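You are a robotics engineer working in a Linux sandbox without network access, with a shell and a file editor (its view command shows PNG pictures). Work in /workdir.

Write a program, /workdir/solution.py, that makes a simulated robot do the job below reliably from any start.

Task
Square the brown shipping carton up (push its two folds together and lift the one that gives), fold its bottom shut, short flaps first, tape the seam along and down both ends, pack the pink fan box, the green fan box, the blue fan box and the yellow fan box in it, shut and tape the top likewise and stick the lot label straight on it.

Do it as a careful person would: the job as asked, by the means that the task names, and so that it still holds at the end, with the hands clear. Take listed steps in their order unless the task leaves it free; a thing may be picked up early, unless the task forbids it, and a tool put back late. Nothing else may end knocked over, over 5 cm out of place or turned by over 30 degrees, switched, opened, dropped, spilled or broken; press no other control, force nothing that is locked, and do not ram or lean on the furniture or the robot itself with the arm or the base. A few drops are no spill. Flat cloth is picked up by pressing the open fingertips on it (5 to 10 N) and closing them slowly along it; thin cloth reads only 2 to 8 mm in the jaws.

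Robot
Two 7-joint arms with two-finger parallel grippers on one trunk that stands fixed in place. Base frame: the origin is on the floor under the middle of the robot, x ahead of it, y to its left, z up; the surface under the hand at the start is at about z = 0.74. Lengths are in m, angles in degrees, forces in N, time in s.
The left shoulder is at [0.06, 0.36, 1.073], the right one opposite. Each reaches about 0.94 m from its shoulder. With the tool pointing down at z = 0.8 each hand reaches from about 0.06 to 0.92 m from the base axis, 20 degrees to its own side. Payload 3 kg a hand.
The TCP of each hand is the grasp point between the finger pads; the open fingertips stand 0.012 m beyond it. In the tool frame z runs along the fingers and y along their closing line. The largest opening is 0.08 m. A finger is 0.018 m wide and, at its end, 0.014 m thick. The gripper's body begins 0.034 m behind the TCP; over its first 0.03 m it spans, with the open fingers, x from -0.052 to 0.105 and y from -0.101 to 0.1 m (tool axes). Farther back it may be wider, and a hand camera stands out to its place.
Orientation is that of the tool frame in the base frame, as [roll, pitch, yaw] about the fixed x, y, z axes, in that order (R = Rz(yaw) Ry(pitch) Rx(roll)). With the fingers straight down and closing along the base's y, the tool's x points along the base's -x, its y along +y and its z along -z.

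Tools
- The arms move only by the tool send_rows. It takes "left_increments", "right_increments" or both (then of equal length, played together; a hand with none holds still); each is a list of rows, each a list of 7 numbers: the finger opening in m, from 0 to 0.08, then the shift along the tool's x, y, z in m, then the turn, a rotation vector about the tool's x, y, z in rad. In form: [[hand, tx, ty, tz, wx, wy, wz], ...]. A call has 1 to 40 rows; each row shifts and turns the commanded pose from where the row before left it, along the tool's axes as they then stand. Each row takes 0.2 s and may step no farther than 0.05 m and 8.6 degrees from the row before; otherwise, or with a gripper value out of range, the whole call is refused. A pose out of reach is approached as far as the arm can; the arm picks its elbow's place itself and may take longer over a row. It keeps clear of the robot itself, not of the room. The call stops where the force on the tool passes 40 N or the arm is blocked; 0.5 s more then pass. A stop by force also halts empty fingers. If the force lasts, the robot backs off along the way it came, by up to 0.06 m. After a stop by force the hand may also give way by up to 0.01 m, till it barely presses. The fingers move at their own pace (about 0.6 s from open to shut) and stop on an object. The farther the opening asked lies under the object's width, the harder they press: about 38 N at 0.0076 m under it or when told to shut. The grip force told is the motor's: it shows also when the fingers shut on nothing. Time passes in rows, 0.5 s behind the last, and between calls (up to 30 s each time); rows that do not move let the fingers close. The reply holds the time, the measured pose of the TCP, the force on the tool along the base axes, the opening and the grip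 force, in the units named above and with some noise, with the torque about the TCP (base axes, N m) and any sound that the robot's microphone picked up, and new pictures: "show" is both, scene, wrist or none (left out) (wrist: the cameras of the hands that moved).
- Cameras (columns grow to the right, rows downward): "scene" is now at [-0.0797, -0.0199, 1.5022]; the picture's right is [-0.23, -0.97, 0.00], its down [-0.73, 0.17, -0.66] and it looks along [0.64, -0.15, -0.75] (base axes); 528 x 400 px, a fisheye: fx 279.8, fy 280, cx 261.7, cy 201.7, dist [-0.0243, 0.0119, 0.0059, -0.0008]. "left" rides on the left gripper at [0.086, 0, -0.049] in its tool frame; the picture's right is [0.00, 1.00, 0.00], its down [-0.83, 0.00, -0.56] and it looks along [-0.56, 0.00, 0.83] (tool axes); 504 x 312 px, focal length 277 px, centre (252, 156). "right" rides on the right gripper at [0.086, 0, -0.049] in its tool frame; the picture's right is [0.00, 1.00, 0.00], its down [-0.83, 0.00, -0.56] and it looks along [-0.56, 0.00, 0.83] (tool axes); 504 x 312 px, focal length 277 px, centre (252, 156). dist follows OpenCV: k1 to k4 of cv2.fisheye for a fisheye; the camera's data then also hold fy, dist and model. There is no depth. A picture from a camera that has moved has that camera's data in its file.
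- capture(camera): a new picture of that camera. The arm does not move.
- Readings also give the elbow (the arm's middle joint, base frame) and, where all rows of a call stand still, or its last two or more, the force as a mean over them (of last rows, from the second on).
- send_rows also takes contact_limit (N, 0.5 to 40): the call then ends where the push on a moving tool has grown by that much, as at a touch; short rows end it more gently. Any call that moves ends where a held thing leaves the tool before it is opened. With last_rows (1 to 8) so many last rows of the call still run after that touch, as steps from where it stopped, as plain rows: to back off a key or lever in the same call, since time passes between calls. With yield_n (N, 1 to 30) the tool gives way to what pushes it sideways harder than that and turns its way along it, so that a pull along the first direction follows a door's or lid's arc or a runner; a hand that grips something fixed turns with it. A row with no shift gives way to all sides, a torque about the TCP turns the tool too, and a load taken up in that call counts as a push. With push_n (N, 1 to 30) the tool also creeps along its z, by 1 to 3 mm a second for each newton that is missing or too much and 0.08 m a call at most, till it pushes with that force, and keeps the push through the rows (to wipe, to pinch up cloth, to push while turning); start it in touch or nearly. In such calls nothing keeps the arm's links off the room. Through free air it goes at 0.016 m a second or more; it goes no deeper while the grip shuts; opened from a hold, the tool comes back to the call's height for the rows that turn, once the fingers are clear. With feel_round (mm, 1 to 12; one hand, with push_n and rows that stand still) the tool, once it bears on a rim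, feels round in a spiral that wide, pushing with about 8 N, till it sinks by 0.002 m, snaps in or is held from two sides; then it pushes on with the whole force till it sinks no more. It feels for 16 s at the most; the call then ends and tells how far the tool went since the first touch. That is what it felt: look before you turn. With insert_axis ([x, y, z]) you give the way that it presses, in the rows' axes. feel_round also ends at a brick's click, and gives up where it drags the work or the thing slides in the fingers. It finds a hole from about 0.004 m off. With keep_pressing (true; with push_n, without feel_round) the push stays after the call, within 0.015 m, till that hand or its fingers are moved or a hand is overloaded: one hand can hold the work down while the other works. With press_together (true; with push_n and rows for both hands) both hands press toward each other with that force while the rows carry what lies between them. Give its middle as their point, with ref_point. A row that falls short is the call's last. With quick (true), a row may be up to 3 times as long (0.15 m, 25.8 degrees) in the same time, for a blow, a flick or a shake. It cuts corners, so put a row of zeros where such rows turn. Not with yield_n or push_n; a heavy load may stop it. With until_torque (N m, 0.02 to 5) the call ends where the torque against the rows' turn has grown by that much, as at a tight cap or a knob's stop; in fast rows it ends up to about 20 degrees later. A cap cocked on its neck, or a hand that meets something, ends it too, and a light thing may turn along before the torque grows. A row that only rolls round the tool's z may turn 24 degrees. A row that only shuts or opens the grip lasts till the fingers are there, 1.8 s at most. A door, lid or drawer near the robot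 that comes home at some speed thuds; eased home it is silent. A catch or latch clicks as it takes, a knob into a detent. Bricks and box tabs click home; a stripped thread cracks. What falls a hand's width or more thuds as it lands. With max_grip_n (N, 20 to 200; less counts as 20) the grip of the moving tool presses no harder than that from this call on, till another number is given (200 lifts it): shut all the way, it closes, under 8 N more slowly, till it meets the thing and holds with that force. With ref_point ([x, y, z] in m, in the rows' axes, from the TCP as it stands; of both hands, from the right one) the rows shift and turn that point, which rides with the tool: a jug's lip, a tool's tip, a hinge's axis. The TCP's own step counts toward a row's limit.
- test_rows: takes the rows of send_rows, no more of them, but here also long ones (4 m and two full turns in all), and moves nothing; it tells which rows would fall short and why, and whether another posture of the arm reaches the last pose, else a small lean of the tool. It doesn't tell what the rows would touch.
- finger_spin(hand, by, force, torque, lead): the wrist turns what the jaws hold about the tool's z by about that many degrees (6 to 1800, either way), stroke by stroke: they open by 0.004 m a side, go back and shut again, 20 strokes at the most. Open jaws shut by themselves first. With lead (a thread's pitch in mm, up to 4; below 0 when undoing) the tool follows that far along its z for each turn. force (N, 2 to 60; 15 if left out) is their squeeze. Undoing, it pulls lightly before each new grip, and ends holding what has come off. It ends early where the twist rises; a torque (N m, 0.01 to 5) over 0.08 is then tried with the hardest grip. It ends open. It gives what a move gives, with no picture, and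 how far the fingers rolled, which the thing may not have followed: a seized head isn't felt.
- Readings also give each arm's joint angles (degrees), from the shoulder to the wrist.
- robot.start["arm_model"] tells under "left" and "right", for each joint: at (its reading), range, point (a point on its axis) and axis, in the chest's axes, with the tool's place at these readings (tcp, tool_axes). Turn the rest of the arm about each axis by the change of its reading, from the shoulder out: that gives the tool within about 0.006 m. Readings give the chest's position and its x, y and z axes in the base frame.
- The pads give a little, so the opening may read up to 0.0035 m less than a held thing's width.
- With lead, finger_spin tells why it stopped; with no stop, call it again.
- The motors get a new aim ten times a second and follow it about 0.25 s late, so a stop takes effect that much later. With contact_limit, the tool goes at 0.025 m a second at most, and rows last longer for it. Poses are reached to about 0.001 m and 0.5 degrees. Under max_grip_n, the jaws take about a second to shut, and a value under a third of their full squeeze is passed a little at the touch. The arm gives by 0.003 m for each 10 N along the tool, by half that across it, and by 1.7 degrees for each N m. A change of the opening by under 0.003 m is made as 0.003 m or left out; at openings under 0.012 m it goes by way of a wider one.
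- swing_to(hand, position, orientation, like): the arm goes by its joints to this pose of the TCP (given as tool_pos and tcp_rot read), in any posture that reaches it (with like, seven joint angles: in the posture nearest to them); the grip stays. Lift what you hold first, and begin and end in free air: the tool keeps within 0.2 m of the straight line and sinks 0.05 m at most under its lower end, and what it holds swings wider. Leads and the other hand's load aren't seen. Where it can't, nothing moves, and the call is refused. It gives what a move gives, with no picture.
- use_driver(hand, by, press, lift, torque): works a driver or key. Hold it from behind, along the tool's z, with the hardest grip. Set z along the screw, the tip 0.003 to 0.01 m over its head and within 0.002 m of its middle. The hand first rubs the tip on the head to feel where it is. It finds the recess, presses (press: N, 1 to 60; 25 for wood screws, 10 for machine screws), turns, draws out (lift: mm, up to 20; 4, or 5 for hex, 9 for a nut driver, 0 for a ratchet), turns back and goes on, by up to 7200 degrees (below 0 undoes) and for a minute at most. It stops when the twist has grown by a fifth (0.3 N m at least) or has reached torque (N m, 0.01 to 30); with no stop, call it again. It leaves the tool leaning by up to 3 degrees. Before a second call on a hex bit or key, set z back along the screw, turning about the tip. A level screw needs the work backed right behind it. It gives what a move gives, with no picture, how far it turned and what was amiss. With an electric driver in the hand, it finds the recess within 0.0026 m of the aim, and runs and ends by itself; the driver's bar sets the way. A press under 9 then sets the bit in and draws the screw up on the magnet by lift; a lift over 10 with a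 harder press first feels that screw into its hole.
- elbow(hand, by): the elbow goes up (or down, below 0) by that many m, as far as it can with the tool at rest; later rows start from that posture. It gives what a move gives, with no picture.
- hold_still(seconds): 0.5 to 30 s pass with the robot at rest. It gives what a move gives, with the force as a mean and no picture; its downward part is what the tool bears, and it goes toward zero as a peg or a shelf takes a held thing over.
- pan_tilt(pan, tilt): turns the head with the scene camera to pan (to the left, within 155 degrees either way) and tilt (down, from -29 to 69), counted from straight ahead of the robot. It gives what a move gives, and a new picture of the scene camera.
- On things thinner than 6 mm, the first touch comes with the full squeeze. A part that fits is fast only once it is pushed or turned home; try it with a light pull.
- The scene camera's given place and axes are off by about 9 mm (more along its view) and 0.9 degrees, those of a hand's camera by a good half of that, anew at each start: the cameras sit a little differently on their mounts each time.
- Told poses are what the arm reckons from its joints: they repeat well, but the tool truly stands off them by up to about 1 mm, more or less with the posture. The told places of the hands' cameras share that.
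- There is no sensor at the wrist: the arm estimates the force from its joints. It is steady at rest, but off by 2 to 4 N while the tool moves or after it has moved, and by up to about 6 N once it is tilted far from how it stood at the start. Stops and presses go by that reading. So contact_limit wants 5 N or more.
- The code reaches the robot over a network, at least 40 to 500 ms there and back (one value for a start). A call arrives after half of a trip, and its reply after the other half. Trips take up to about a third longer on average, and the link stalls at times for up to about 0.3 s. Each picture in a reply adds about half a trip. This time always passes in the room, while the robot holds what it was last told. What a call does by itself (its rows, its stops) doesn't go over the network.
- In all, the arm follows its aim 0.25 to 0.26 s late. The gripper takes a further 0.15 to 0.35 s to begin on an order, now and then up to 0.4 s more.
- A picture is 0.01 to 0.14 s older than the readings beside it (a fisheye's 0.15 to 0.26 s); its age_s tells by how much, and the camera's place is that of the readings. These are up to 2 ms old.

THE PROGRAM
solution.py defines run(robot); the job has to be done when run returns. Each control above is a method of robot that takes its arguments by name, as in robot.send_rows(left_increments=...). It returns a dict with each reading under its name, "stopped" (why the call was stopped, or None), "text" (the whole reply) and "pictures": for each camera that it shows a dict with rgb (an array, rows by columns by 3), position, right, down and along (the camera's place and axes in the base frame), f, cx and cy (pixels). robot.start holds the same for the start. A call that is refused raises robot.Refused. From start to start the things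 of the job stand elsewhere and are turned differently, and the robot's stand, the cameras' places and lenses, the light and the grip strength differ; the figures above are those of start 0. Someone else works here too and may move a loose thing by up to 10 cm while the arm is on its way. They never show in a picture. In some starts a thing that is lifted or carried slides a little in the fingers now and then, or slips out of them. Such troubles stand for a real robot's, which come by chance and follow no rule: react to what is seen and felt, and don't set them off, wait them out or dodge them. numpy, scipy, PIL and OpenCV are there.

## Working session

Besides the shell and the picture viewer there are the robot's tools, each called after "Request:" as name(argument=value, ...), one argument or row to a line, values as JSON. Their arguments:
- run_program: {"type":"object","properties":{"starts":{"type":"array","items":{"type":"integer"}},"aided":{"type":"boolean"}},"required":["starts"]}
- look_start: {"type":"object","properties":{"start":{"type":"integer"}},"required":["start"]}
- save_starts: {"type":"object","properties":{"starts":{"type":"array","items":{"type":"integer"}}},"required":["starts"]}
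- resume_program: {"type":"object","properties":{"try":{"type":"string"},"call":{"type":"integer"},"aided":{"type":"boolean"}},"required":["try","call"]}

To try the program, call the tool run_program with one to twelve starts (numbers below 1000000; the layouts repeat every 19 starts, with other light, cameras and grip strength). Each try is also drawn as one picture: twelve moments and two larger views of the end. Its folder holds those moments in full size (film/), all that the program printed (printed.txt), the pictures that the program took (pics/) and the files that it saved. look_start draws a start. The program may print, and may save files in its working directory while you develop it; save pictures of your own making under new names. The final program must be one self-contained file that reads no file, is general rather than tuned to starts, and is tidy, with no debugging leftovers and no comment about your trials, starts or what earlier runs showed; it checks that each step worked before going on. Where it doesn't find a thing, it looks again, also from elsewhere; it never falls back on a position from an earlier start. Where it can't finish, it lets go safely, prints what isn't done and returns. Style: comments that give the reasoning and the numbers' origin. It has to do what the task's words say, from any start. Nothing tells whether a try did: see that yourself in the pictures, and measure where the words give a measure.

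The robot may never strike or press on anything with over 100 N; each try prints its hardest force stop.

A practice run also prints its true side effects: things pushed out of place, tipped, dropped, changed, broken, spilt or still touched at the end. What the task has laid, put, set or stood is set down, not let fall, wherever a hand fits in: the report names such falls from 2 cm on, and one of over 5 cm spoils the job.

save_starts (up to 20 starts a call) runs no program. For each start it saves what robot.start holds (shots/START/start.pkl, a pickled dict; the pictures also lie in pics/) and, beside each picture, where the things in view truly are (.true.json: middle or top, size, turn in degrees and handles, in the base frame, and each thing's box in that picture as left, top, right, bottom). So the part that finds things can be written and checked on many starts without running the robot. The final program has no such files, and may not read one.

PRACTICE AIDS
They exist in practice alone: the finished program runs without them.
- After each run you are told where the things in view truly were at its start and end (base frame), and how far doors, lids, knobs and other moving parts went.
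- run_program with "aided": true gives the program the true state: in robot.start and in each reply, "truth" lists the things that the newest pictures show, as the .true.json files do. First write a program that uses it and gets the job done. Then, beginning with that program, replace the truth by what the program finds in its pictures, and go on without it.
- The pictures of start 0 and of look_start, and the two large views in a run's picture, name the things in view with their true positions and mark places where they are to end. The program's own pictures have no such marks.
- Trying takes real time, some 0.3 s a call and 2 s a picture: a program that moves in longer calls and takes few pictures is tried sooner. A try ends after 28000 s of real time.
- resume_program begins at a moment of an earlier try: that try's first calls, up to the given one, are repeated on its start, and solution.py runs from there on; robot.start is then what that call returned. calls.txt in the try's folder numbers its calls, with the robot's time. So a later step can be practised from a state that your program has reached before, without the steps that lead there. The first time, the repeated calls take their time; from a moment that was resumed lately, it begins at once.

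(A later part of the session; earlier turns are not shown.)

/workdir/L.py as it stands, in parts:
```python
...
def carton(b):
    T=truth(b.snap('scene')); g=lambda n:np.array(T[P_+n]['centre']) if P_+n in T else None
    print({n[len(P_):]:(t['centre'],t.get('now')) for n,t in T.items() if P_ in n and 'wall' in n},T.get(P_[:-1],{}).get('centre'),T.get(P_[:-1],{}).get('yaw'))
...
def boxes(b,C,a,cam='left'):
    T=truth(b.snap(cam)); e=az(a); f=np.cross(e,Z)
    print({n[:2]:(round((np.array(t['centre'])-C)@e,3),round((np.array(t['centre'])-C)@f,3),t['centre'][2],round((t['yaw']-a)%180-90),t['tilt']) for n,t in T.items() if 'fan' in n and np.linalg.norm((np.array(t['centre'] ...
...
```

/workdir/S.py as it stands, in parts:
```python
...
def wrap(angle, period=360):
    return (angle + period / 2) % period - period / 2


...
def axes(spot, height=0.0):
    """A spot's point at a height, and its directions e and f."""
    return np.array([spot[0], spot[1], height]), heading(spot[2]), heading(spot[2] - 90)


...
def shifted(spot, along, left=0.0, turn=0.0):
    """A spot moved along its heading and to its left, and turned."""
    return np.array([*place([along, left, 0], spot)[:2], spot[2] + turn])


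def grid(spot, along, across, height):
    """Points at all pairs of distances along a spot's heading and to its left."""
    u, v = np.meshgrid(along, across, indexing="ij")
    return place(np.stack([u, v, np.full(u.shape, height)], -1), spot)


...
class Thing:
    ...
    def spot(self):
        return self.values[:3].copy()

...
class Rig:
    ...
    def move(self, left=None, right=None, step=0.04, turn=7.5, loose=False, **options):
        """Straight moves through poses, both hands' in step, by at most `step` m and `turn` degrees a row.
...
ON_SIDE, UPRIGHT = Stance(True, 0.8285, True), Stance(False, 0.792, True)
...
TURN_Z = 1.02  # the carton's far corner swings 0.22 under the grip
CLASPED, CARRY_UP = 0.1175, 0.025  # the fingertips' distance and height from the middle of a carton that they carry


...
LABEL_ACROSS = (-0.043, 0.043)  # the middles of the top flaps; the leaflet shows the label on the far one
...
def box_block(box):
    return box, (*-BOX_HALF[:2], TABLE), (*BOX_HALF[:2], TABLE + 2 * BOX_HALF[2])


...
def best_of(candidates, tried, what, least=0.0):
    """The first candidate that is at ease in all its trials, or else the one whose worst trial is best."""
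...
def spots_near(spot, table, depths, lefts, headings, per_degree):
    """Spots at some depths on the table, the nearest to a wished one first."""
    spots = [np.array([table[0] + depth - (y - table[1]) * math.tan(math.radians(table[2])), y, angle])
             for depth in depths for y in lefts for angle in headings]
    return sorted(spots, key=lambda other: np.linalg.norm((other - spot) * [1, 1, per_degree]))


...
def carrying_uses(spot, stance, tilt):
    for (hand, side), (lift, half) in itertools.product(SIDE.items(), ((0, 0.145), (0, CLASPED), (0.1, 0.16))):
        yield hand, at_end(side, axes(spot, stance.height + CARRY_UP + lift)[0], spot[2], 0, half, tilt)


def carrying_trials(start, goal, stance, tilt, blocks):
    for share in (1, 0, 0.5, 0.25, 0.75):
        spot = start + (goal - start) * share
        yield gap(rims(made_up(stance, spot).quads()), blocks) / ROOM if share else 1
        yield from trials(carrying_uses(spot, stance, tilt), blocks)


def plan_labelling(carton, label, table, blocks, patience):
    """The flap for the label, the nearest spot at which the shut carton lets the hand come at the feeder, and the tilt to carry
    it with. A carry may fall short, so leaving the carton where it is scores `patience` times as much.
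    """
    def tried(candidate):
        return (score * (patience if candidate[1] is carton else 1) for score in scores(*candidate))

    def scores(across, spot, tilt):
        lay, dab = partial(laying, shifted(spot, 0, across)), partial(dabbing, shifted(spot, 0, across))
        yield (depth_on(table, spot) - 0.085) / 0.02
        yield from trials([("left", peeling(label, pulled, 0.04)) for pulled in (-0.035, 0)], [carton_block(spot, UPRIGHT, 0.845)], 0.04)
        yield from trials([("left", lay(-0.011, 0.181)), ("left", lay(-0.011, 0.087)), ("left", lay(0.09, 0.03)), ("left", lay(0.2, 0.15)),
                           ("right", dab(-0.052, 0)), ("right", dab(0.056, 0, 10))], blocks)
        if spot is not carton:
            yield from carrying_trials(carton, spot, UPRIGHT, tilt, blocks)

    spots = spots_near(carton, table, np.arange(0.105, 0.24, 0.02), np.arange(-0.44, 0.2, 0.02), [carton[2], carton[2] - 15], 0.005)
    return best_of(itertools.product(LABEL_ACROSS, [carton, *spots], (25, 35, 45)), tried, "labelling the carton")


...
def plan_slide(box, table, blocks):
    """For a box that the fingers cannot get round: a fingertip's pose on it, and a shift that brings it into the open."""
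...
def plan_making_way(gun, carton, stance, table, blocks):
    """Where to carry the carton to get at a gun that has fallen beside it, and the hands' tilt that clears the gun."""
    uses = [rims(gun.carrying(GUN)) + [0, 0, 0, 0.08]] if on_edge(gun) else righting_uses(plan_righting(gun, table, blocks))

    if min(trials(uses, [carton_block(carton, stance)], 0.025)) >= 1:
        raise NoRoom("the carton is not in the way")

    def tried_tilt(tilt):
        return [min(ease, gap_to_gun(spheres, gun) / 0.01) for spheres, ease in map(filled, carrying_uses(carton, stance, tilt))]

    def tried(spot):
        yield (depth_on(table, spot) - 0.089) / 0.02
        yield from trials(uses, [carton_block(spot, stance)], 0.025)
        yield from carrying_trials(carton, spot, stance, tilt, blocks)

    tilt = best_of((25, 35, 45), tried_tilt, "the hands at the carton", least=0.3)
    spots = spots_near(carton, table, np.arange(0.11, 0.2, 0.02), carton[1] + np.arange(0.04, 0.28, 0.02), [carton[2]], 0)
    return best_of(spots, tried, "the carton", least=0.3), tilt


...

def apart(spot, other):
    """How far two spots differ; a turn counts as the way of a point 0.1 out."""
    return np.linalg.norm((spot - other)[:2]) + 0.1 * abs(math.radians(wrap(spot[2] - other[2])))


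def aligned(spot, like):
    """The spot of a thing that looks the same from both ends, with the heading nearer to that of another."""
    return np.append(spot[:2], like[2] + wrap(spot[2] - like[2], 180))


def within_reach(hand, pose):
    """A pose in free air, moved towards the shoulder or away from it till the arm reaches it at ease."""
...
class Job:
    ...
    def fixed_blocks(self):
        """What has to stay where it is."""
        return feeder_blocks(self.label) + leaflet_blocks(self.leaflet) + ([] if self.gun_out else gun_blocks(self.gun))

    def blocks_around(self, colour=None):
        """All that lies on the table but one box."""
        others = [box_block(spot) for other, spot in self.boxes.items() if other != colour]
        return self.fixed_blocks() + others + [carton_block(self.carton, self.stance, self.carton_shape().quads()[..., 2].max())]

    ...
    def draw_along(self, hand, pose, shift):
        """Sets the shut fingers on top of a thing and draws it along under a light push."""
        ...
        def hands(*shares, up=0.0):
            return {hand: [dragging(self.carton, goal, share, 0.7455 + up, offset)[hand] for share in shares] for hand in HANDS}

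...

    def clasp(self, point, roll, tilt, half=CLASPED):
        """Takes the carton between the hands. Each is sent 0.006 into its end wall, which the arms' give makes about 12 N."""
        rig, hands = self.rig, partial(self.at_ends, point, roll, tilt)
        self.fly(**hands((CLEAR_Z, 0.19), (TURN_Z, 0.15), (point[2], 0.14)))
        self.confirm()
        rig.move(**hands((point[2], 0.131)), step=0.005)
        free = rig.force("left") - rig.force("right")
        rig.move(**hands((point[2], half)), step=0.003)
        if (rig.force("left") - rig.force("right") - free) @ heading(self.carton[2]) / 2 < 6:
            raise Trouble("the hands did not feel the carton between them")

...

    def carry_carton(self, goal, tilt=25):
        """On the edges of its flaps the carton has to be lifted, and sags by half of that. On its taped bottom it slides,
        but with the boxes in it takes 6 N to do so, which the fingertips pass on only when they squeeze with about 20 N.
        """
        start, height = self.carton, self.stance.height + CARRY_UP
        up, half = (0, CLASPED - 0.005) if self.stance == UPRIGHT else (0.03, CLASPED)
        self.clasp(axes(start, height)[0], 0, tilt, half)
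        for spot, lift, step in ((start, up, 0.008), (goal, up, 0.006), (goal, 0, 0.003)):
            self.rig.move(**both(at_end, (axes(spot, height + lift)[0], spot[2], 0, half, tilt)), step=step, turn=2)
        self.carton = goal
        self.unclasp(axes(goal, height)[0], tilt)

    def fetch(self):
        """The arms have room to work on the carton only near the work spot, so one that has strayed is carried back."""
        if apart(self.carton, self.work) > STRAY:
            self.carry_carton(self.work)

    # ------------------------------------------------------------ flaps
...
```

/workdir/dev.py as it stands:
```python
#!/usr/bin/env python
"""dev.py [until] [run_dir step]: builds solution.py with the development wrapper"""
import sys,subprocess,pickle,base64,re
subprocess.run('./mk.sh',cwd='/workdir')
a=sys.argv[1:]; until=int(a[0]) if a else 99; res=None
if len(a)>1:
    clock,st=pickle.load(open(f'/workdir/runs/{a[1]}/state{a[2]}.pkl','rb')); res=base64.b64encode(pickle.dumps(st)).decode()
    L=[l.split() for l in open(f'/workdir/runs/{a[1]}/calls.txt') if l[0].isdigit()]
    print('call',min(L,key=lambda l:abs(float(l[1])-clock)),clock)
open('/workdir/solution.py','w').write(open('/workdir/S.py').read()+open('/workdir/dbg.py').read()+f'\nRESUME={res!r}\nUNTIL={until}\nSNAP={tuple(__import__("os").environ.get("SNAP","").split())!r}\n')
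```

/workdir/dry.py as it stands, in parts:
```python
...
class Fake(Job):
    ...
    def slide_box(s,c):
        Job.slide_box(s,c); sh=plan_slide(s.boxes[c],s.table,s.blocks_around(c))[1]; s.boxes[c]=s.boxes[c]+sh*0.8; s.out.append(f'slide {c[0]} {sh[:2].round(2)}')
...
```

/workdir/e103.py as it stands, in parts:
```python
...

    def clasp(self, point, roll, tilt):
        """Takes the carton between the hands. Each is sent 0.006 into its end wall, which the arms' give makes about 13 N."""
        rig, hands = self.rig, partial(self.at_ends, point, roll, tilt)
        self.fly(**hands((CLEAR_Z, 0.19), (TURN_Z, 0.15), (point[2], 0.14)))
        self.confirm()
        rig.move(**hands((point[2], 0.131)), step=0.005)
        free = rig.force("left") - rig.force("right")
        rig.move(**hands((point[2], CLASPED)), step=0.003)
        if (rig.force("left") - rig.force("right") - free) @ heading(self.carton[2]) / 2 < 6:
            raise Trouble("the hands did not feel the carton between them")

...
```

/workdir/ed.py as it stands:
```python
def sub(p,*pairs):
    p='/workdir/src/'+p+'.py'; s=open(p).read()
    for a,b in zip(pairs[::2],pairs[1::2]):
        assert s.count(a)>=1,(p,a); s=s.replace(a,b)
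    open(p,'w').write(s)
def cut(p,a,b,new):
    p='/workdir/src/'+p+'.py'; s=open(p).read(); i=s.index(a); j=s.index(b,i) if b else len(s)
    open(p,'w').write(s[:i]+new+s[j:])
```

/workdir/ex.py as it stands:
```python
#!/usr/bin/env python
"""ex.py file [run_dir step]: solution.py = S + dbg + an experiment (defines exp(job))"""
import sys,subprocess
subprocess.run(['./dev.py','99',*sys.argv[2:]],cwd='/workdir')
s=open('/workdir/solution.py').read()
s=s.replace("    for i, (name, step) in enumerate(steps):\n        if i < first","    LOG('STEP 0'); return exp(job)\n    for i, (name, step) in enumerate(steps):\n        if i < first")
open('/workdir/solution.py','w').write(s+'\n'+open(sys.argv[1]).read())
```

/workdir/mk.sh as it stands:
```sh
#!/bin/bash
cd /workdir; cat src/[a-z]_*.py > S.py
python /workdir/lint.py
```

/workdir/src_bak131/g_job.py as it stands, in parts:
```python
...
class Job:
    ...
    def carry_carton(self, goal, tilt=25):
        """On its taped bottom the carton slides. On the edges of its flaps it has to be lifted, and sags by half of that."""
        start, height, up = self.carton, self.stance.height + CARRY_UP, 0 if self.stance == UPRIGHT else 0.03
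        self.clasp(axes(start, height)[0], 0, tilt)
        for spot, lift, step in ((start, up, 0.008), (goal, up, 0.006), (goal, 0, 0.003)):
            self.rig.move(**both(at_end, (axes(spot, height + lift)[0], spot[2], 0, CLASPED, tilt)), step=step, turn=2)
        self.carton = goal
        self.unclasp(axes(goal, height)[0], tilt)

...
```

```bash
cd /workdir && r=$(ls -dt runs/*_start135 | head -1); echo $r; grep "RESULT\|CARTON\|TROUBLE\|Error" $r/log.txt | cut -c1-160; cat dry.py; cat src/e_poses.py | sed -n 1,100p
```

```text
runs/136_start135
RESULT 14 0.02 0.012 0 0 0.006 want 0.03 got 0.0299
RESULT 16 0.02 0.012 0 0 0.006 want -0.03 got -0.0281
RESULT 18 0.02 0.012 0 0 0.006 want 0.03 got 0.0253
RESULT 20 0.02 0.012 0 0 0.006 want -0.03 got -0.0011
RESULT 22 0.02 0.012 0 0 0.006 want -0.03 got -0.0012
"""kinematic dry run of the whole job: dry.py [rounds] [perturb] [layouts...]"""
import S, sys, glob, re, pickle, collections, time, traceback
from S import *
np.set_printoptions(precision=3, suppress=True, linewidth=200)
F={}
for f in sorted(glob.glob('runs/1[0-9][0-9]_*/state1.pkl')): F[int(re.search(r'start(\d+)',f)[1])%19]=f
F[12]='runs/127_start50/state1.pkl'
SKIP=('move','fly','glide','rise','carry','grip','<lambda>','swing','carry_box','park','<dictcomp>')
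class FR:
    def __init__(s,job):
        s.job=job; s.aim={h:PARK[h].opened(0.08) for h in HANDS}; s.readings={'heard':'rip','right_finger_force':30}; s.rec={}; s.f=0; s.q={h:joints_for(h,PARK[h]) for h in HANDS}; s.o={h:0.08 for h in HANDS}
    def who(s):
        f=sys._getframe(2); soft=False
        while f.f_code.co_name in SKIP: soft|=f.f_code.co_name in('glide',); f=f.f_back
        return f'{f.f_code.co_name}:{f.f_lineno}',soft
    def move(s,left=None,right=None,**k):
        who,soft=s.who()
        for h,path in zip(HANDS,(left,right)):
            if path is None: continue
            for p in [path] if isinstance(path,Pose) else path:
                q,m=posture(h,p.position,p.R)
                if not soft and m<s.rec.get((who,h),(99,))[0]: s.rec[who,h]=(m,p.position)
                if q is None:
                    if soft: raise FellShort(who)
                else: s.q[h]=q
                s.aim[h]=p if p.opening is not None else p.opened(s.aim[h].opening)
    def swing(s,h,pose,like): s.aim[h]=pose.opened(s.aim[h].opening); s.q[h]=like; return True
    def pose(s,h): return s.aim[h]
    def opening(s,h): return max(s.aim[h].opening,0.044 if h=='left' else 0.022)
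    def joints(s,h): return s.q[h]
    def force(s,h): s.f+=1; return heading(s.job.carton[2])*s.f*SIDE[h]*10
    def wait(s,t): pass
    def lift_elbow(s,h): pass
    def picture(s,n): return None
    def grip(s,h,o,force=200): s.aim[h]=s.aim[h].opened(o); return s.opening(h)
def fakefit(things,*a,**k):
    for t in things:
        t.match,t.evidence=(0,0) if sys._getframe(1).f_code.co_name=='lay_label' else (1,100)
S.fit=fakefit; S.search=lambda *a,**k:None
class Fake(Job):
    def __init__(s,k,seed,P):
        r=s.r=np.random.default_rng(seed*100+k); s.P=P
        d=pickle.load(open(F[k],'rb'))[1][1]; s.__dict__.update(d); s.put_back=None; s.pictures=[]; s.out=[]
        g=np.append(r.uniform(-1,1,2)*0.015*P,0); n=lambda a,b:np.array([*r.uniform(-a,a,2),r.uniform(-b,b)])*P
        s.table=s.table+g+n(0.005,0.5); s.leaflet=s.leaflet+g; s.label=s.label+g+n(0.01,10); s.gun=s.gun_home=s.gun+g+n(0.015,10); s.carton=s.carton+g+n(0.005,3)
        s.boxes={c:b+g for c,b in s.boxes.items()}; s.rig=FR(s); s.bare=0; s.last=None
        s.moved=r.choice(BOX_COLOURS) if P else None
        S.bare_parts=s.bare_parts
    def bare_parts(s,*a): s.bare^=1; return {'right end','seam'} if s.bare else set()
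    def refit(s,t,*a,**k): t.match,t.evidence=1,100; return True
    def measure(s):
        views={hand: within_reach(hand, watching(side, s.carton, 0.87)) for hand, side in SIDE.items()}; s.fly(**views)
        if s.stance and s.stance!=TUBE and sys._getframe(1).f_code.co_name in('unclasp','tape','fold_short_top_flaps'):
            s.carton=s.carton+[*s.r.uniform(-0.011,0.011,2),s.r.uniform(-3,2)]
    def locate_boxes(s): pass
    def pick_box(s,c,choose):
        s.c=c
        if c==s.moved:
            s.moved=None
            for _ in range(50):
                b=s.boxes[c]+heading(s.r.uniform(0,360))*s.r.uniform(0.04,0.1)
                if gap(rims(place(FAN_BOX,b)),s.blocks_around(c))>0.002 and min(depth_on(s.table,q) for q in place(FAN_BOX[4],b))>0: s.boxes[c]=b; s.out.append(f'moved {c[0]} {b.round(3)}'); break
        return Job.pick_box(s,c,choose)
    def set_box_down(s,spot,grip): Job.set_box_down(s,spot,grip); s.out.append(f'{s.c[0]}>{spot[0]:.2f},{spot[1]:.2f}'); s.boxes[s.c]=spot
    def slide_box(s,c):
        Job.slide_box(s,c); sh=plan_slide(s.boxes[c],s.table,s.blocks_around(c))[1]; s.boxes[c]=s.boxes[c]+sh*0.8; s.out.append(f'slide {c[0]} {sh[:2].round(2)}')
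    def drag(s,goal,o): Job.drag(s,goal,o); s.out.append('drag')
    def carry_carton(s,goal,tilt=25): s.out.append(f'carry{(goal-s.carton).round(2)}'); Job.carry_carton(s,goal,tilt)
    def packed(s): return BOX_COLOURS
    def sight_label(s): return True
def one(a):
    k,seed,P=a; j=Fake(k,seed,P); t=time.time()
    try:
        for name,step in j.steps()[1:]: step()
    except Trouble as e: j.out.append(f'TROUBLE in {name}: {e}')
    bad={w:v for w,v in j.rig.rec.items() if v[0]<BAD}
    return k,seed,j.work,j.out,bad,time.time()-t
BAD=2
if __name__=='__main__':
    from multiprocessing import Pool
    R=int(sys.argv[1]); P=float(sys.argv[2]); ks=[int(a) for a in sys.argv[3:]] or sorted(F)
    with Pool(2) as pool:
        n=0
        for k,seed,work,out,bad,t in pool.imap(one,[(k,seed,P) for k in ks for seed in range(R)]):
            tr=[o for o in out if 'TROUBLE' in o]; n+=bool(tr or any(v[0]<0 for v in bad.values()))
            if tr or bad or R==1: print(k,seed,work if work is None else work.round(3),*(out if tr or R==1 else []),*[f'{w[0]}{w[1][0].upper()}={v[0]:.0f}' for w,v in bad.items()],flush=True)
    print('bad',n,'of',R*len(ks))


# ---------------------------------------------------------------- the hands' poses for each piece of work
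# In these, `side` is +1 for the left hand or end and -1 for the right one. A finger's edge is 0.009 from its middle.

EDGE = 0.009
CLEAR_Z = 1.1  # hands swing about above the leaflet and the carton's tallest stance, both about 1.01
GUN_CLEAR_Z = 1.3  # the gun hangs 0.27 under its hand
PARK = {"left": Pose(np.array([0.40, 0.40, 1.14]), down(-50)), "right": Pose(np.array([0.36, -0.58, 1.16]), down(40))}


def gaze(target, yaw, distance, lean=0):
    """Turns the hand's camera, which looks 34 degrees off the fingers, on a point."""
    R = down(yaw, lean)
    return Pose(target - distance * leaning(heading(yaw), 34 + lean) - R @ [0.086, 0, -0.049], R, 0.08)


def watching(side, spot, height=0.87):
    """Sees the carton, top and end wall, from beyond one end, and leaves the head its view."""
    return gaze(np.append(spot[:2], height), spot[2] + 90 + 90 * side, 0.42, 8)


def dragging(start, goal, share, height, offset=(0, 0)):
    """Both hands' shut fingers on a carton that is dragged, about a point off its middle; they are abreast half way.

    The left hand leans for more reach, and the right one turns its thin side to it.
    """
    middle = axes(shifted(start + (goal - start) * share, *offset), height)[0]
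    across = 80 + (goal[2] - start[2]) * (share - 0.5)
    left, right = (middle + side * 0.09 * heading(across) for side in (1, -1))
    away = heading(bearing(left - SHOULDER["left"]))
    return {"left": tip_at(left, frame(leaning(away, 20), away), 0.0, -EDGE), "right": tip_at(right, down(across), 0.0)}


def at_fold(side, spot, along, height, lean, flank):
    """A point of the fingers' flank (x, z in the tool's frame) at a fold of the carton; the hand leans to the left."""
    middle, e, f = axes(spot, height)
    R = frame(leaning(-e, lean), side * e)
    return Pose(middle + e * along - f * 0.015 - R @ [flank[0], 0, flank[1]], R, 0.04)


END_WALL, RAISED = 0.17, 72  # up to this angle of the end walls the left fingertips have room at the lower fold


def lower_wall(angle):
    """How far along the flat carton's e the lower wall's middle lies once the end walls stand at an angle."""
    return 0.0815 - END_WALL * (1 - cosd(min(angle, RAISED)))


def leaning_over(spot, angle, radius=0.1695):
    """The right hand on the tube's upper right edge, with the end walls at an angle; `spot` is the flat carton's.

    The fingers just touch at a radius of 0.1745 round the lower right edge; less presses the tube onto the table.
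    """
    along = lower_wall(RAISED) - 0.12 - radius * cosd(angle - 4)
    return at_fold(-1, spot, along, TABLE + BOARD + radius * sind(angle - 4), 30, (0, 0))


def raising(side, spot, angle, squeeze, up=0.0):
    """The right fold goes straight up while the left hand follows the other; beyond RAISED it goes over to the left.

    From 40 degrees on the hands lean: the left one stays clear of its wall, the right one comes to rest on its edge.
    Past 81 degrees the left hand backs off, but still keeps the tube from sliding away.
    """
    lean = min(30, max(0, angle - 40))
    if side > 0:
        along = lower_wall(angle) + 0.1225 + 0.0014 * max(0, angle - 81)
        # Leaning fingertips that rub on the table dig in, so they rise by 0.002 once the wall gives them a hold.
        height = np.interp(angle, (20, 40), (0.7415, 0.7435)) + 2 * EDGE * sind(0.8 * lean)
        pose = at_fold(1, spot, along, height, 0.8 * lean, (-EDGE, 0.012))
    elif angle <= RAISED:
        pose = at_fold(-1, spot, -0.2055, max(0.7535, 0.7475 + END_WALL * sind(angle)), lean, (-EDGE, 0))
    else:
        pose = leaning_over(spot, angle, np.interp(angle, (82, 102), (0.179, 0.1695)))  # pressed sooner, the fold jams
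    return pose.moved(Z * up - side * squeeze * heading(spot[2]))


def at_end(side, point, azimuth, roll, half, tilt=6):
    """Fingertips against an end wall, `half` from the middle. Rolling from -90 to 0 turns the near side up.

    The left hand lags by 15 degrees, which lifts the far end of its body over the label feeder.
    """
    e = heading(azimuth)
    up = rot(e, roll - 15 * (side > 0)) @ Z
    tilt *= cosd(roll)
    R = frame(-side * e * cosd(tilt) - up * sind(tilt), up)
    return tip_at(point + side * e * half + up * EDGE, R, 0.02, EDGE)


class Turn(NamedTuple):
    """A quarter turn: the grip (towards the robot, up) from the carton's middle, and how far beyond the work spot it lands."""
    before: Stance
    after: Stance
    grip: tuple
    beyond: float
    tilt: float  # the hands rise to this as they set the carton down, to keep the wrists off the table's things


TURNS = (Turn(TUBE, BOTTOM_UP, (0.02, 0.061), 0, 6), Turn(BOTTOM_UP, ON_SIDE, (0.02, 0.0235), 0.043, 6),
         Turn(ON_SIDE, UPRIGHT, (0.028, 0.058), 0, 25))
```

```bash
cd /workdir && python - <<'E'
from ed import *
sub('g_job','''    def clasp(self, point, roll, tilt, half=CLASPED):''','''    def clasp(self, point, roll, tilt):''',
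'''        rig.move(**hands((point[2], half)), step=0.003)''','''        rig.move(**hands((point[2], CLASPED)), step=0.003)''',
'''    def carry_carton(self, goal, tilt=25):
        """On the edges of its flaps the carton has to be lifted, and sags by half of that. On its taped bottom it slides,
        but with the boxes in it takes 6 N to do so, which the fingertips pass on only when they squeeze with about 20 N.
        """
        start, height = self.carton, self.stance.height + CARRY_UP
        up, half = (0, CLASPED - 0.005) if self.stance == UPRIGHT else (0.03, CLASPED)
        self.clasp(axes(start, height)[0], 0, tilt, half)''','''    def carry_carton(self, goal, tilt):
        """On its taped bottom the carton slides; on the edges of its flaps it has to be lifted."""
        start, height, up = self.carton, carrying_height(self.stance), 0 if self.stance == UPRIGHT else 0.03
        self.clasp(axes(start, height)[0], 0, tilt)''',
'''spot[2], 0, half, tilt)), step=step, turn=2)''','''spot[2], 0, CLASPED, tilt)), step=step, turn=2)''',
'''            self.carry_carton(self.work)
''','''            blocks = self.fixed_blocks() + [box_block(spot) for spot in self.boxes.values()]
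            self.carry_carton(self.work, plan_tilt(self.carton, self.work, self.stance, blocks))
''',
'''def apart(spot, other):
    """How far two spots differ; a turn counts as the way of a point 0.1 out."""
    return np.linalg.norm((spot - other)[:2]) + 0.1 * abs(math.radians(wrap(spot[2] - other[2])))


def aligned(spot, like):
    """The spot of a thing that looks the same from both ends, with the heading nearer to that of another."""
    return np.append(spot[:2], like[2] + wrap(spot[2] - like[2], 180))


''','')
sub('a_base','''def grid(spot, along''','''def apart(spot, other):
    """How far two spots differ; a turn counts as the way of a point 0.1 out."""
    return np.linalg.norm((spot - other)[:2]) + 0.1 * abs(math.radians(wrap(spot[2] - other[2])))


def aligned(spot, like):
    """The spot of a thing that looks the same from both ends, with the heading nearer to that of another."""
    return np.append(spot[:2], like[2] + wrap(spot[2] - like[2], 180))


def grid(spot, along''')
sub('e_poses','''CLASPED, CARRY_UP = 0.1175, 0.025  # the fingertips' distance and height from the middle of a carton that they carry
''','''CLASPED = 0.1175  # the fingertips' distance from the middle of a carton that they hold
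# Steeper hands keep the wrists higher, but from 20 degrees on the fingertips have next to no friction on a wall.
CARRYING_TILTS = (15, 25, 35, 45)


def carrying_height(stance):
    """The walls end 0.05 above the middle. A carton that is lifted may sag in the hands, one that slides does not."""
    return stance.height + (0.037 if stance == UPRIGHT else 0.025)
''')
sub('f_plan','''axes(spot, stance.height + CARRY_UP + lift)[0]''','''axes(spot, carrying_height(stance) + lift)[0]''',
'''def carrying_trials(start, goal, stance, tilt, blocks):
''','''def carrying_trials(start, goal, stance, tilt, blocks):
    if tilt > CARRYING_TILTS[0] and abs((goal - start) @ axes(start)[2]) > 0.005:
        yield 0.2  # without friction the carton follows only along its seam
''',
'''def plan_labelling(carton''','''def plan_tilt(start, goal, stance, blocks):
    return best_of(CARRYING_TILTS, partial(carrying_trials, start, goal, stance, blocks=blocks), "the hands at the carton", least=-math.inf)


def carrying_spots(carton, table):
    """Where the carton might be set aside, the nearest first."""
    spots = spots_near(carton, table, np.arange(0.105, 0.24, 0.02), np.arange(-0.44, 0.2, 0.02), [carton[2], carton[2] - 15], 0)
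    spots += [shifted(carton, along) for along in np.arange(-0.31, 0.32, 0.02)]
    return sorted(spots, key=lambda spot: np.linalg.norm((spot - carton) * [1, 1, 0.005]))


def plan_labelling(carton''',
'''    spots = spots_near(carton, table, np.arange(0.105, 0.24, 0.02), np.arange(-0.44, 0.2, 0.02), [carton[2], carton[2] - 15], 0.005)
    return best_of(itertools.product(LABEL_ACROSS, [carton, *spots], (25, 35, 45)), tried, "labelling the carton")''',
'''    candidates = itertools.product(LABEL_ACROSS, [carton, *carrying_spots(carton, table)], CARRYING_TILTS)
    return best_of(candidates, tried, "labelling the carton")''',
'''    tilt = best_of((25, 35, 45), tried_tilt, "the hands at the carton", least=0.3)
    spots = spots_near(carton, table, np.arange(0.11, 0.2, 0.02), carton[1] + np.arange(0.04, 0.28, 0.02), [carton[2]], 0)
''','''    tilt = best_of(CARRYING_TILTS, tried_tilt, "the hands at the carton", least=0.3)
    spots = [spot for spot in carrying_spots(carton, table) if 0.03 < spot[1] - carton[1] < 0.28 and spot[2] == carton[2]]
''')
s=open('dry.py').read()
s=s.replace('''    def slide_box(s,c):
        Job.slide_box(s,c); sh=plan_slide(s.boxes[c],s.table,s.blocks_around(c))[1]; s.boxes[c]=s.boxes[c]+sh*0.8; s.out.append(f'slide {c[0]} {sh[:2].round(2)}')
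''','''    def draw_along(s,h,pose,sh):
        Job.draw_along(s,h,pose,sh); c=s.c; s.boxes[c]=s.boxes[c]+sh*0.8; s.out.append(f'slide {c[0]} {sh[:2].round(2)}')
''').replace("""def carry_carton(s,goal,tilt=25): s.out.append(f'carry{(goal-s.carton).round(2)}')""","""def carry_carton(s,goal,tilt): s.out.append(f'carry{tilt}{(goal-s.carton).round(2)}')""")
open('dry.py','w').write(s)
E
./mk.sh; grep -n "CARRY_UP" S.py; time python dry.py 1 0 | cut -c1-200
```

```text
0 0 [ 0.568 -0.18  80.   ] b>0.63,0.14 g>0.48,0.08 p>0.78,0.23 y>0.72,0.14 carry15[0.02 0.2  0.  ]
1 0 [ 0.487 -0.16  80.   ] p>0.36,0.11 g>0.42,0.29 carry25[ -0.05  -0.17 -15.  ]
2 0 [ 0.578 -0.18  90.   ] g>0.51,0.14 p>0.72,0.29 drag y>0.75,0.23 carry15[ 0.   -0.13  0.  ]
3 0 [ 0.47 -0.2  80.  ] slide g [0.02 0.1 ] p>0.39,0.17 g>0.42,0.11
4 0 [ 0.498 -0.18  85.   ] p>0.48,0.23 drag
5 0 [ 0.598 -0.16  85.   ] p>0.51,0.08 drag carry15[ 0.02 -0.06  0.  ]
6 0 [ 0.6  -0.16 85.  ] p>0.78,0.38 drag slide y [0.01 0.05] y>0.75,0.26
7 0 [ 0.538 -0.2   75.   ] g>0.42,0.02 p>0.42,0.20 drag carry15[-0.03  0.24  0.  ]
8 0 [ 0.57 -0.18 80.  ] b>0.63,0.14 g>0.48,0.08 p>0.78,0.23 drag slide y [0.01 0.03] y>0.72,0.14 carry15[ -0.02   0.25 -15.  ]
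9 0 [ 0.548 -0.2   85.   ] p>0.75,0.38 drag
10 0 [ 0.568 -0.18  80.   ] g>0.48,0.08 p>0.66,0.23 carry15[-0.03 -0.11  0.  ]
11 0 [ 0.52 -0.18 85.  ] g>0.48,0.38 p>0.81,0.26 drag carry15[-0.   -0.05  0.  ]
12 0 [ 0.518 -0.2   85.   ] g>0.78,0.23 drag carry15[-0.01 -0.07  0.  ]
13 0 [ 0.498 -0.18  85.   ] p>0.69,0.32 drag slide y [0.07 0.  ] y>0.75,0.29 carry15[-0.   -0.03  0.  ]
14 0 [ 0.548 -0.2   85.   ] p>0.78,0.38 drag
15 0 [ 0.597 -0.16  85.   ] g>0.51,0.08 p>0.69,0.29 drag y>0.75,0.23 carry15[ 0.   -0.14  0.  ]
16 0 [ 0.428 -0.2   90.   ] g>0.48,0.29 p>0.66,0.32 drag drag drag b>0.54,0.20 carry25[-0.   -0.05  0.  ]
17 0 [ 0.548 -0.2   85.   ] p>0.48,0.29 drag y>0.72,0.17 carry15[-0.   -0.03  0.  ]
18 0 [ 0.598 -0.16  85.   ] p>0.72,0.20 drag carry15[ 0.01 -0.09  0.  ]
bad 0 of 19
real	0m31.701s
user	1m1.369s
sys	0m0.109s
```

```bash
cd /workdir && ./ex.py x81.py
```

```text
(no output)
```

Request:
run_program(
  starts=[133,134,135,136,137,138,140,143,144,148,149,150],
  aided=true,
)

```text
start 133: the program ran to its end; ended at 1543 s after 800 calls; force stops 0; side effects: none; picture: runs/137_start133/film.png
truly, at the start (base frame, m): pink fan box middle [0.613, -0.118, 0.759], turned -167.0 degrees; brown shipping carton inside top [0.474, -0.298, 0.828], turned -88.0 degrees; green fan box middle [0.51, -0.023, 0.759], turned 9.0 degrees; blue fan box middle [0.646, 0.09, 0.759], turned 178.0 degrees; yellow fan box middle [0.855, 0.087, 0.759], turned -49.0 degrees; lot label middle [0.762, -0.162, 0.815], turned -75.0 degrees; brown shipping carton front top flap middle [0.612, -0.292, 0.742], turned to 0.0 degrees (shut 90.0, open 0.0); brown shipping carton left top flap middle [0.607, -0.257, 0.749], turned to 0.0 degrees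 (shut 90.0, open 0.0); brown shipping carton left wall middle [0.517, -0.261, 0.749], turned to 2.0 degrees (shut 90.0, open 0.0); brown shipping carton back top flap middle [0.62, -0.462, 0.752], turned to 0.0 degrees (shut 90.0, open 0.0); brown shipping carton back wall middle [0.526, -0.466, 0.752], turned to 178.0 degrees (shut 90.0, open 0.0); brown shipping carton left bottom flap middle [0.427, -0.265, 0.749], turned to 0.0 degrees (shut 90.0, open 0.0); brown shipping carton front bottom flap middle [0.425, -0.3, 0.742], turned to 0.0 degrees (shut 90.0, open 0.0); brown shipping carton back bottom flap middle [0.432, -0.47, 0.752], turned to 0.0 degrees (shut 90.0, open 0.0); label feeder middle [0.787, -0.156, 0.777], turned -75.0 degrees; propeller middle [0.667, 0.765, 0.752], turned -90.0 degrees
truly, at the end (base frame, m): brown shipping carton middle [0.474, -0.124, 0.876], turned -93.0 degrees; pink fan box middle [0.57, 0.232, 0.759], turned -180.0 degrees; green fan box middle [0.481, 0.079, 0.759], turned 90.0 degrees; blue fan box middle [0.66, 0.14, 0.759], turned -180.0 degrees; yellow fan box middle [0.855, 0.087, 0.759], turned -49.0 degrees; lot label middle [0.762, -0.162, 0.815], turned -75.0 degrees
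truly, parts that move: brown shipping carton front top flap turns from 90 (shut) to 0 (open) degrees: 0 at the start, 0 to 1.4 on the way, 1.1 at the end; brown shipping carton left top flap turns from 90 (shut) to 0 (open) degrees: 0 at the start, 0 to 0.2 on the way, 0.2 at the end; brown shipping carton left wall turns from 90 (shut) to 0 (open) degrees: 2 at the start, 2 to 133.7 on the way, 92.1 at the end; brown shipping carton back top flap turns from 90 (shut) to 0 (open) degrees: 0 at the start, -0.3 to 1.5 on the way, 1.1 at the end; brown shipping carton back wall turns from 90 (shut) to 0 (open) degrees: 178 at the start, 46.3 to 178 on the way, 87.9 at the end; brown shipping carton left bottom flap turns from 90 (shut) to 0 (open) degrees: 0 at the start, 0 to 149.5 on the way, 90.6 at the end; brown shipping carton front bottom flap turns from 90 (shut) to 0 (open) degrees: 0 at the start, -1.2 to 79.9 on the way, 46.1 at the end; brown shipping carton back bottom flap turns from 90 (shut) to 0 (open) degrees: 0 at the start, 0 to 80.6 on the way, 46.4 at the end
Trying again because the tape gun was not found.
Trying again because the tape gun was not found.
Trying again because the tape gun was not found.
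TROUBLE at drop 2 the tape gun was not found

start 134: the program ran to its end; ended at 1185 s after 584 calls; force stops 4, the hardest at 79 N; side effects: none; picture: runs/137_start134/film.png
truly, at the start (base frame, m): brown shipping carton middle [0.462, -0.144, 0.742], turned -88.0 degrees; pink fan box middle [0.398, 0.064, 0.759], turned 102.0 degrees; brown shipping carton inside top [0.417, -0.145, 0.828], turned -88.0 degrees; green fan box middle [0.539, 0.058, 0.759], turned -1.0 degrees; blue fan box middle [0.525, 0.198, 0.759], turned 21.0 degrees; yellow fan box middle [0.72, 0.128, 0.759], turned -143.0 degrees; lot label middle [0.678, -0.048, 0.815], turned -76.0 degrees; brown shipping carton back top flap middle [0.561, -0.31, 0.752], turned to 0.0 degrees (shut 90.0, open 0.0); brown shipping carton back wall middle [0.467, -0.313, 0.752], turned to 178.0 degrees (shut 90.0, open 0.0); brown shipping carton front top flap middle [0.555, -0.141, 0.742], turned to 0.0 degrees (shut 90.0, open 0.0); brown shipping carton left top flap middle [0.55, -0.106, 0.749], turned to 0.0 degrees (shut 90.0, open 0.0); brown shipping carton back bottom flap middle [0.373, -0.316, 0.752], turned to 0.0 degrees (shut 90.0, open 0.0); brown shipping carton left wall middle [0.461, -0.108, 0.749], turned to 2.0 degrees (shut 90.0, open 0.0); leaflet middle [0.894, -0.254, 0.873], turned -88.0 degrees; label feeder middle [0.703, -0.042, 0.777], turned -76.0 degrees; red tape gun middle [0.544, -0.579, 0.769], turned 7.0 degrees
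truly, at the end (base frame, m): brown shipping carton middle [0.405, -0.143, 0.876], turned -100.0 degrees; pink fan box middle [0.389, 0.29, 0.759], turned 90.0 degrees; green fan box middle [0.538, 0.32, 0.759], turned 0.0 degrees; blue fan box middle [0.525, 0.198, 0.759], turned 21.0 degrees; yellow fan box middle [0.72, 0.128, 0.759], turned -143.0 degrees; lot label middle [0.678, -0.048, 0.815], turned -76.0 degrees; red tape gun middle [0.419, -0.456, 0.769], turned -57.0 degrees; brown shipping carton right wall middle [0.47, -0.28, 0.876], turned to 88.9 degrees (shut 90.0, open 0.0); brown shipping carton right bottom flap middle [0.478, -0.237, 0.922], turned to 91.0 degrees (shut 90.0, open 0.0)
truly, parts that move: brown shipping carton back top flap turns from 90 (shut) to 0 (open) degrees: 0 at the start, 0 to 0.6 on the way, 0.6 at the end; brown shipping carton back wall turns from 90 (shut) to 0 (open) degrees: 178 at the start, 46.1 to 178 on the way, 91.1 at the end; brown shipping carton front top flap turns from 90 (shut) to 0 (open) degrees: 0 at the start, 0 to 1.4 on the way, 1.4 at the end; brown shipping carton left top flap turns from 90 (shut) to 0 (open) degrees: 0 at the start, 0 to 0 on the way, 0 at the end; brown shipping carton back bottom flap turns from 90 (shut) to 0 (open) degrees: 0 at the start, 0 to 80.6 on the way, 47 at the end; brown shipping carton left wall turns from 90 (shut) to 0 (open) degrees: 2 at the start, 2 to 133.9 on the way, 88.9 at the end; brown shipping carton left bottom flap turns from 90 (shut) to 0 (open) degrees: 0 at the start, 0 to 151 on the way, 91.9 at the end; brown shipping carton front bottom flap turns from 90 (shut) to 0 (open) degrees: 0 at the start, 0 to 79.4 on the way, 46.2 at the end
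Trying again because a move ended early (stopped in row 12 (right hand): the force on the tool passed its limit at 79 N (the readings are from after the stop); the commanded pose is now the measured one).
Trying again because a move ended early (stopped in row 12 (right hand): the force on the tool passed its limit at 40 N (the readings are from after the stop); the commanded pose is now the measured one).
Trying again because a move ended early (stopped in row 11 (right hand): the force on the tool passed its limit at 76 N (the readings are from after the stop); the commanded pose is now the measured one).
TROUBLE at drop 1 a move ended early (stopped in row 11 (right hand): the force on the tool passed its limit at 40 N (the readings are from after the stop); the commanded pose is now the measured one)

start 135: the program ran to its end; ended at 397 s after 186 calls; force stops 4, the hardest at 45 N; side effects: none; picture: runs/137_start135/film.png
truly, at the start (base frame, m): brown shipping carton middle [0.7, -0.261, 0.742], turned -89.0 degrees; pink fan box middle [0.568, -0.053, 0.759], turned 172.0 degrees; brown shipping carton inside top [0.655, -0.262, 0.828], turned -89.0 degrees; green fan box middle [0.562, 0.035, 0.759], turned -10.0 degrees; blue fan box middle [0.627, 0.206, 0.759], turned -40.0 degrees; yellow fan box middle [0.84, 0.186, 0.759], turned -49.0 degrees; lot label middle [0.775, 0.002, 0.815], turned -65.0 degrees; brown shipping carton left bottom flap middle [0.609, -0.228, 0.749], turned to 0.0 degrees (shut 90.0, open 0.0); brown shipping carton front bottom flap middle [0.606, -0.263, 0.742], turned to 0.0 degrees (shut 90.0, open 0.0); brown shipping carton left wall middle [0.699, -0.226, 0.749], turned to 2.0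 degrees (shut 90.0, open 0.0); brown shipping carton back bottom flap middle [0.61, -0.433, 0.752], turned to 0.0 degrees (shut 90.0, open 0.0); brown shipping carton left top flap middle [0.789, -0.224, 0.749], turned to 0.0 degrees (shut 90.0, open 0.0); brown shipping carton back wall middle [0.704, -0.431, 0.752], turned to 178.0 degrees (shut 90.0, open 0.0); brown shipping carton front top flap middle [0.794, -0.259, 0.742], turned to 0.0 degrees (shut 90.0, open 0.0); label feeder middle [0.799, 0.013, 0.777], turned -65.0 degrees
truly, at the end (base frame, m): brown shipping carton middle [0.668, -0.202, 0.742], turned -97.0 degrees; pink fan box middle [0.723, 0.29, 0.759], turned -180.0 degrees; brown shipping carton inside top [0.624, -0.196, 0.828], turned -97.0 degrees; green fan box middle [0.51, 0.135, 0.759], turned -90.0 degrees; blue fan box middle [0.627, 0.206, 0.759], turned -40.0 degrees; yellow fan box middle [0.84, 0.186, 0.759], turned -49.0 degrees; lot label middle [0.775, 0.002, 0.815], turned -65.0 degrees
truly, parts that move: brown shipping carton left bottom flap turns from 90 (shut) to 0 (open) degrees: 0 at the start, 0 to 0.3 on the way, 0.1 at the end; brown shipping carton front bottom flap turns from 90 (shut) to 0 (open) degrees: 0 at the start, 0 to 0.1 on the way, 0 at the end; brown shipping carton left wall turns from 90 (shut) to 0 (open) degrees: 2 at the start, 2 to 2.1 on the way, 2 at the end; brown shipping carton back bottom flap turns from 90 (shut) to 0 (open) degrees: 0 at the start, 0 to 0.4 on the way, 0.3 at the end; brown shipping carton left top flap turns from 90 (shut) to 0 (open) degrees: 0 at the start, -0.1 to 0.3 on the way, -0.1 at the end; brown shipping carton back wall turns from 90 (shut) to 0 (open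) degrees: 178 at the start, 177.9 to 178 on the way, 178 at the end; brown shipping carton front top flap turns from 90 (shut) to 0 (open) degrees: 0 at the start, 0 to 0 on the way, 0 at the end; brown shipping carton back top flap turns from 90 (shut) to 0 (open) degrees: 0 at the start, 0 to 0.4 on the way, 0.2 at the end
Trying again because a move ended early (stopped in row 33 (left hand): the force on the tool passed its limit at 45 N (the readings are from after the stop); the commanded pose is now the measured one).
Trying again because a move ended early (stopped in row 40 (right hand): the force on the tool passed its limit at 40 N (the readings are from after the stop); the commanded pose is now the measured one).
Trying again because a move ended early (stopped in row 4 (right hand): the force on the tool passed its limit at 43 N (the readings are from after the stop); the commanded pose is now the measured one).
TROUBLE in square the carton up

start 136: the program ran to its end; ended at 2096 s after 1190 calls; force stops 0; side effects: pk gun on the floor; picture: runs/137_start136/film.png
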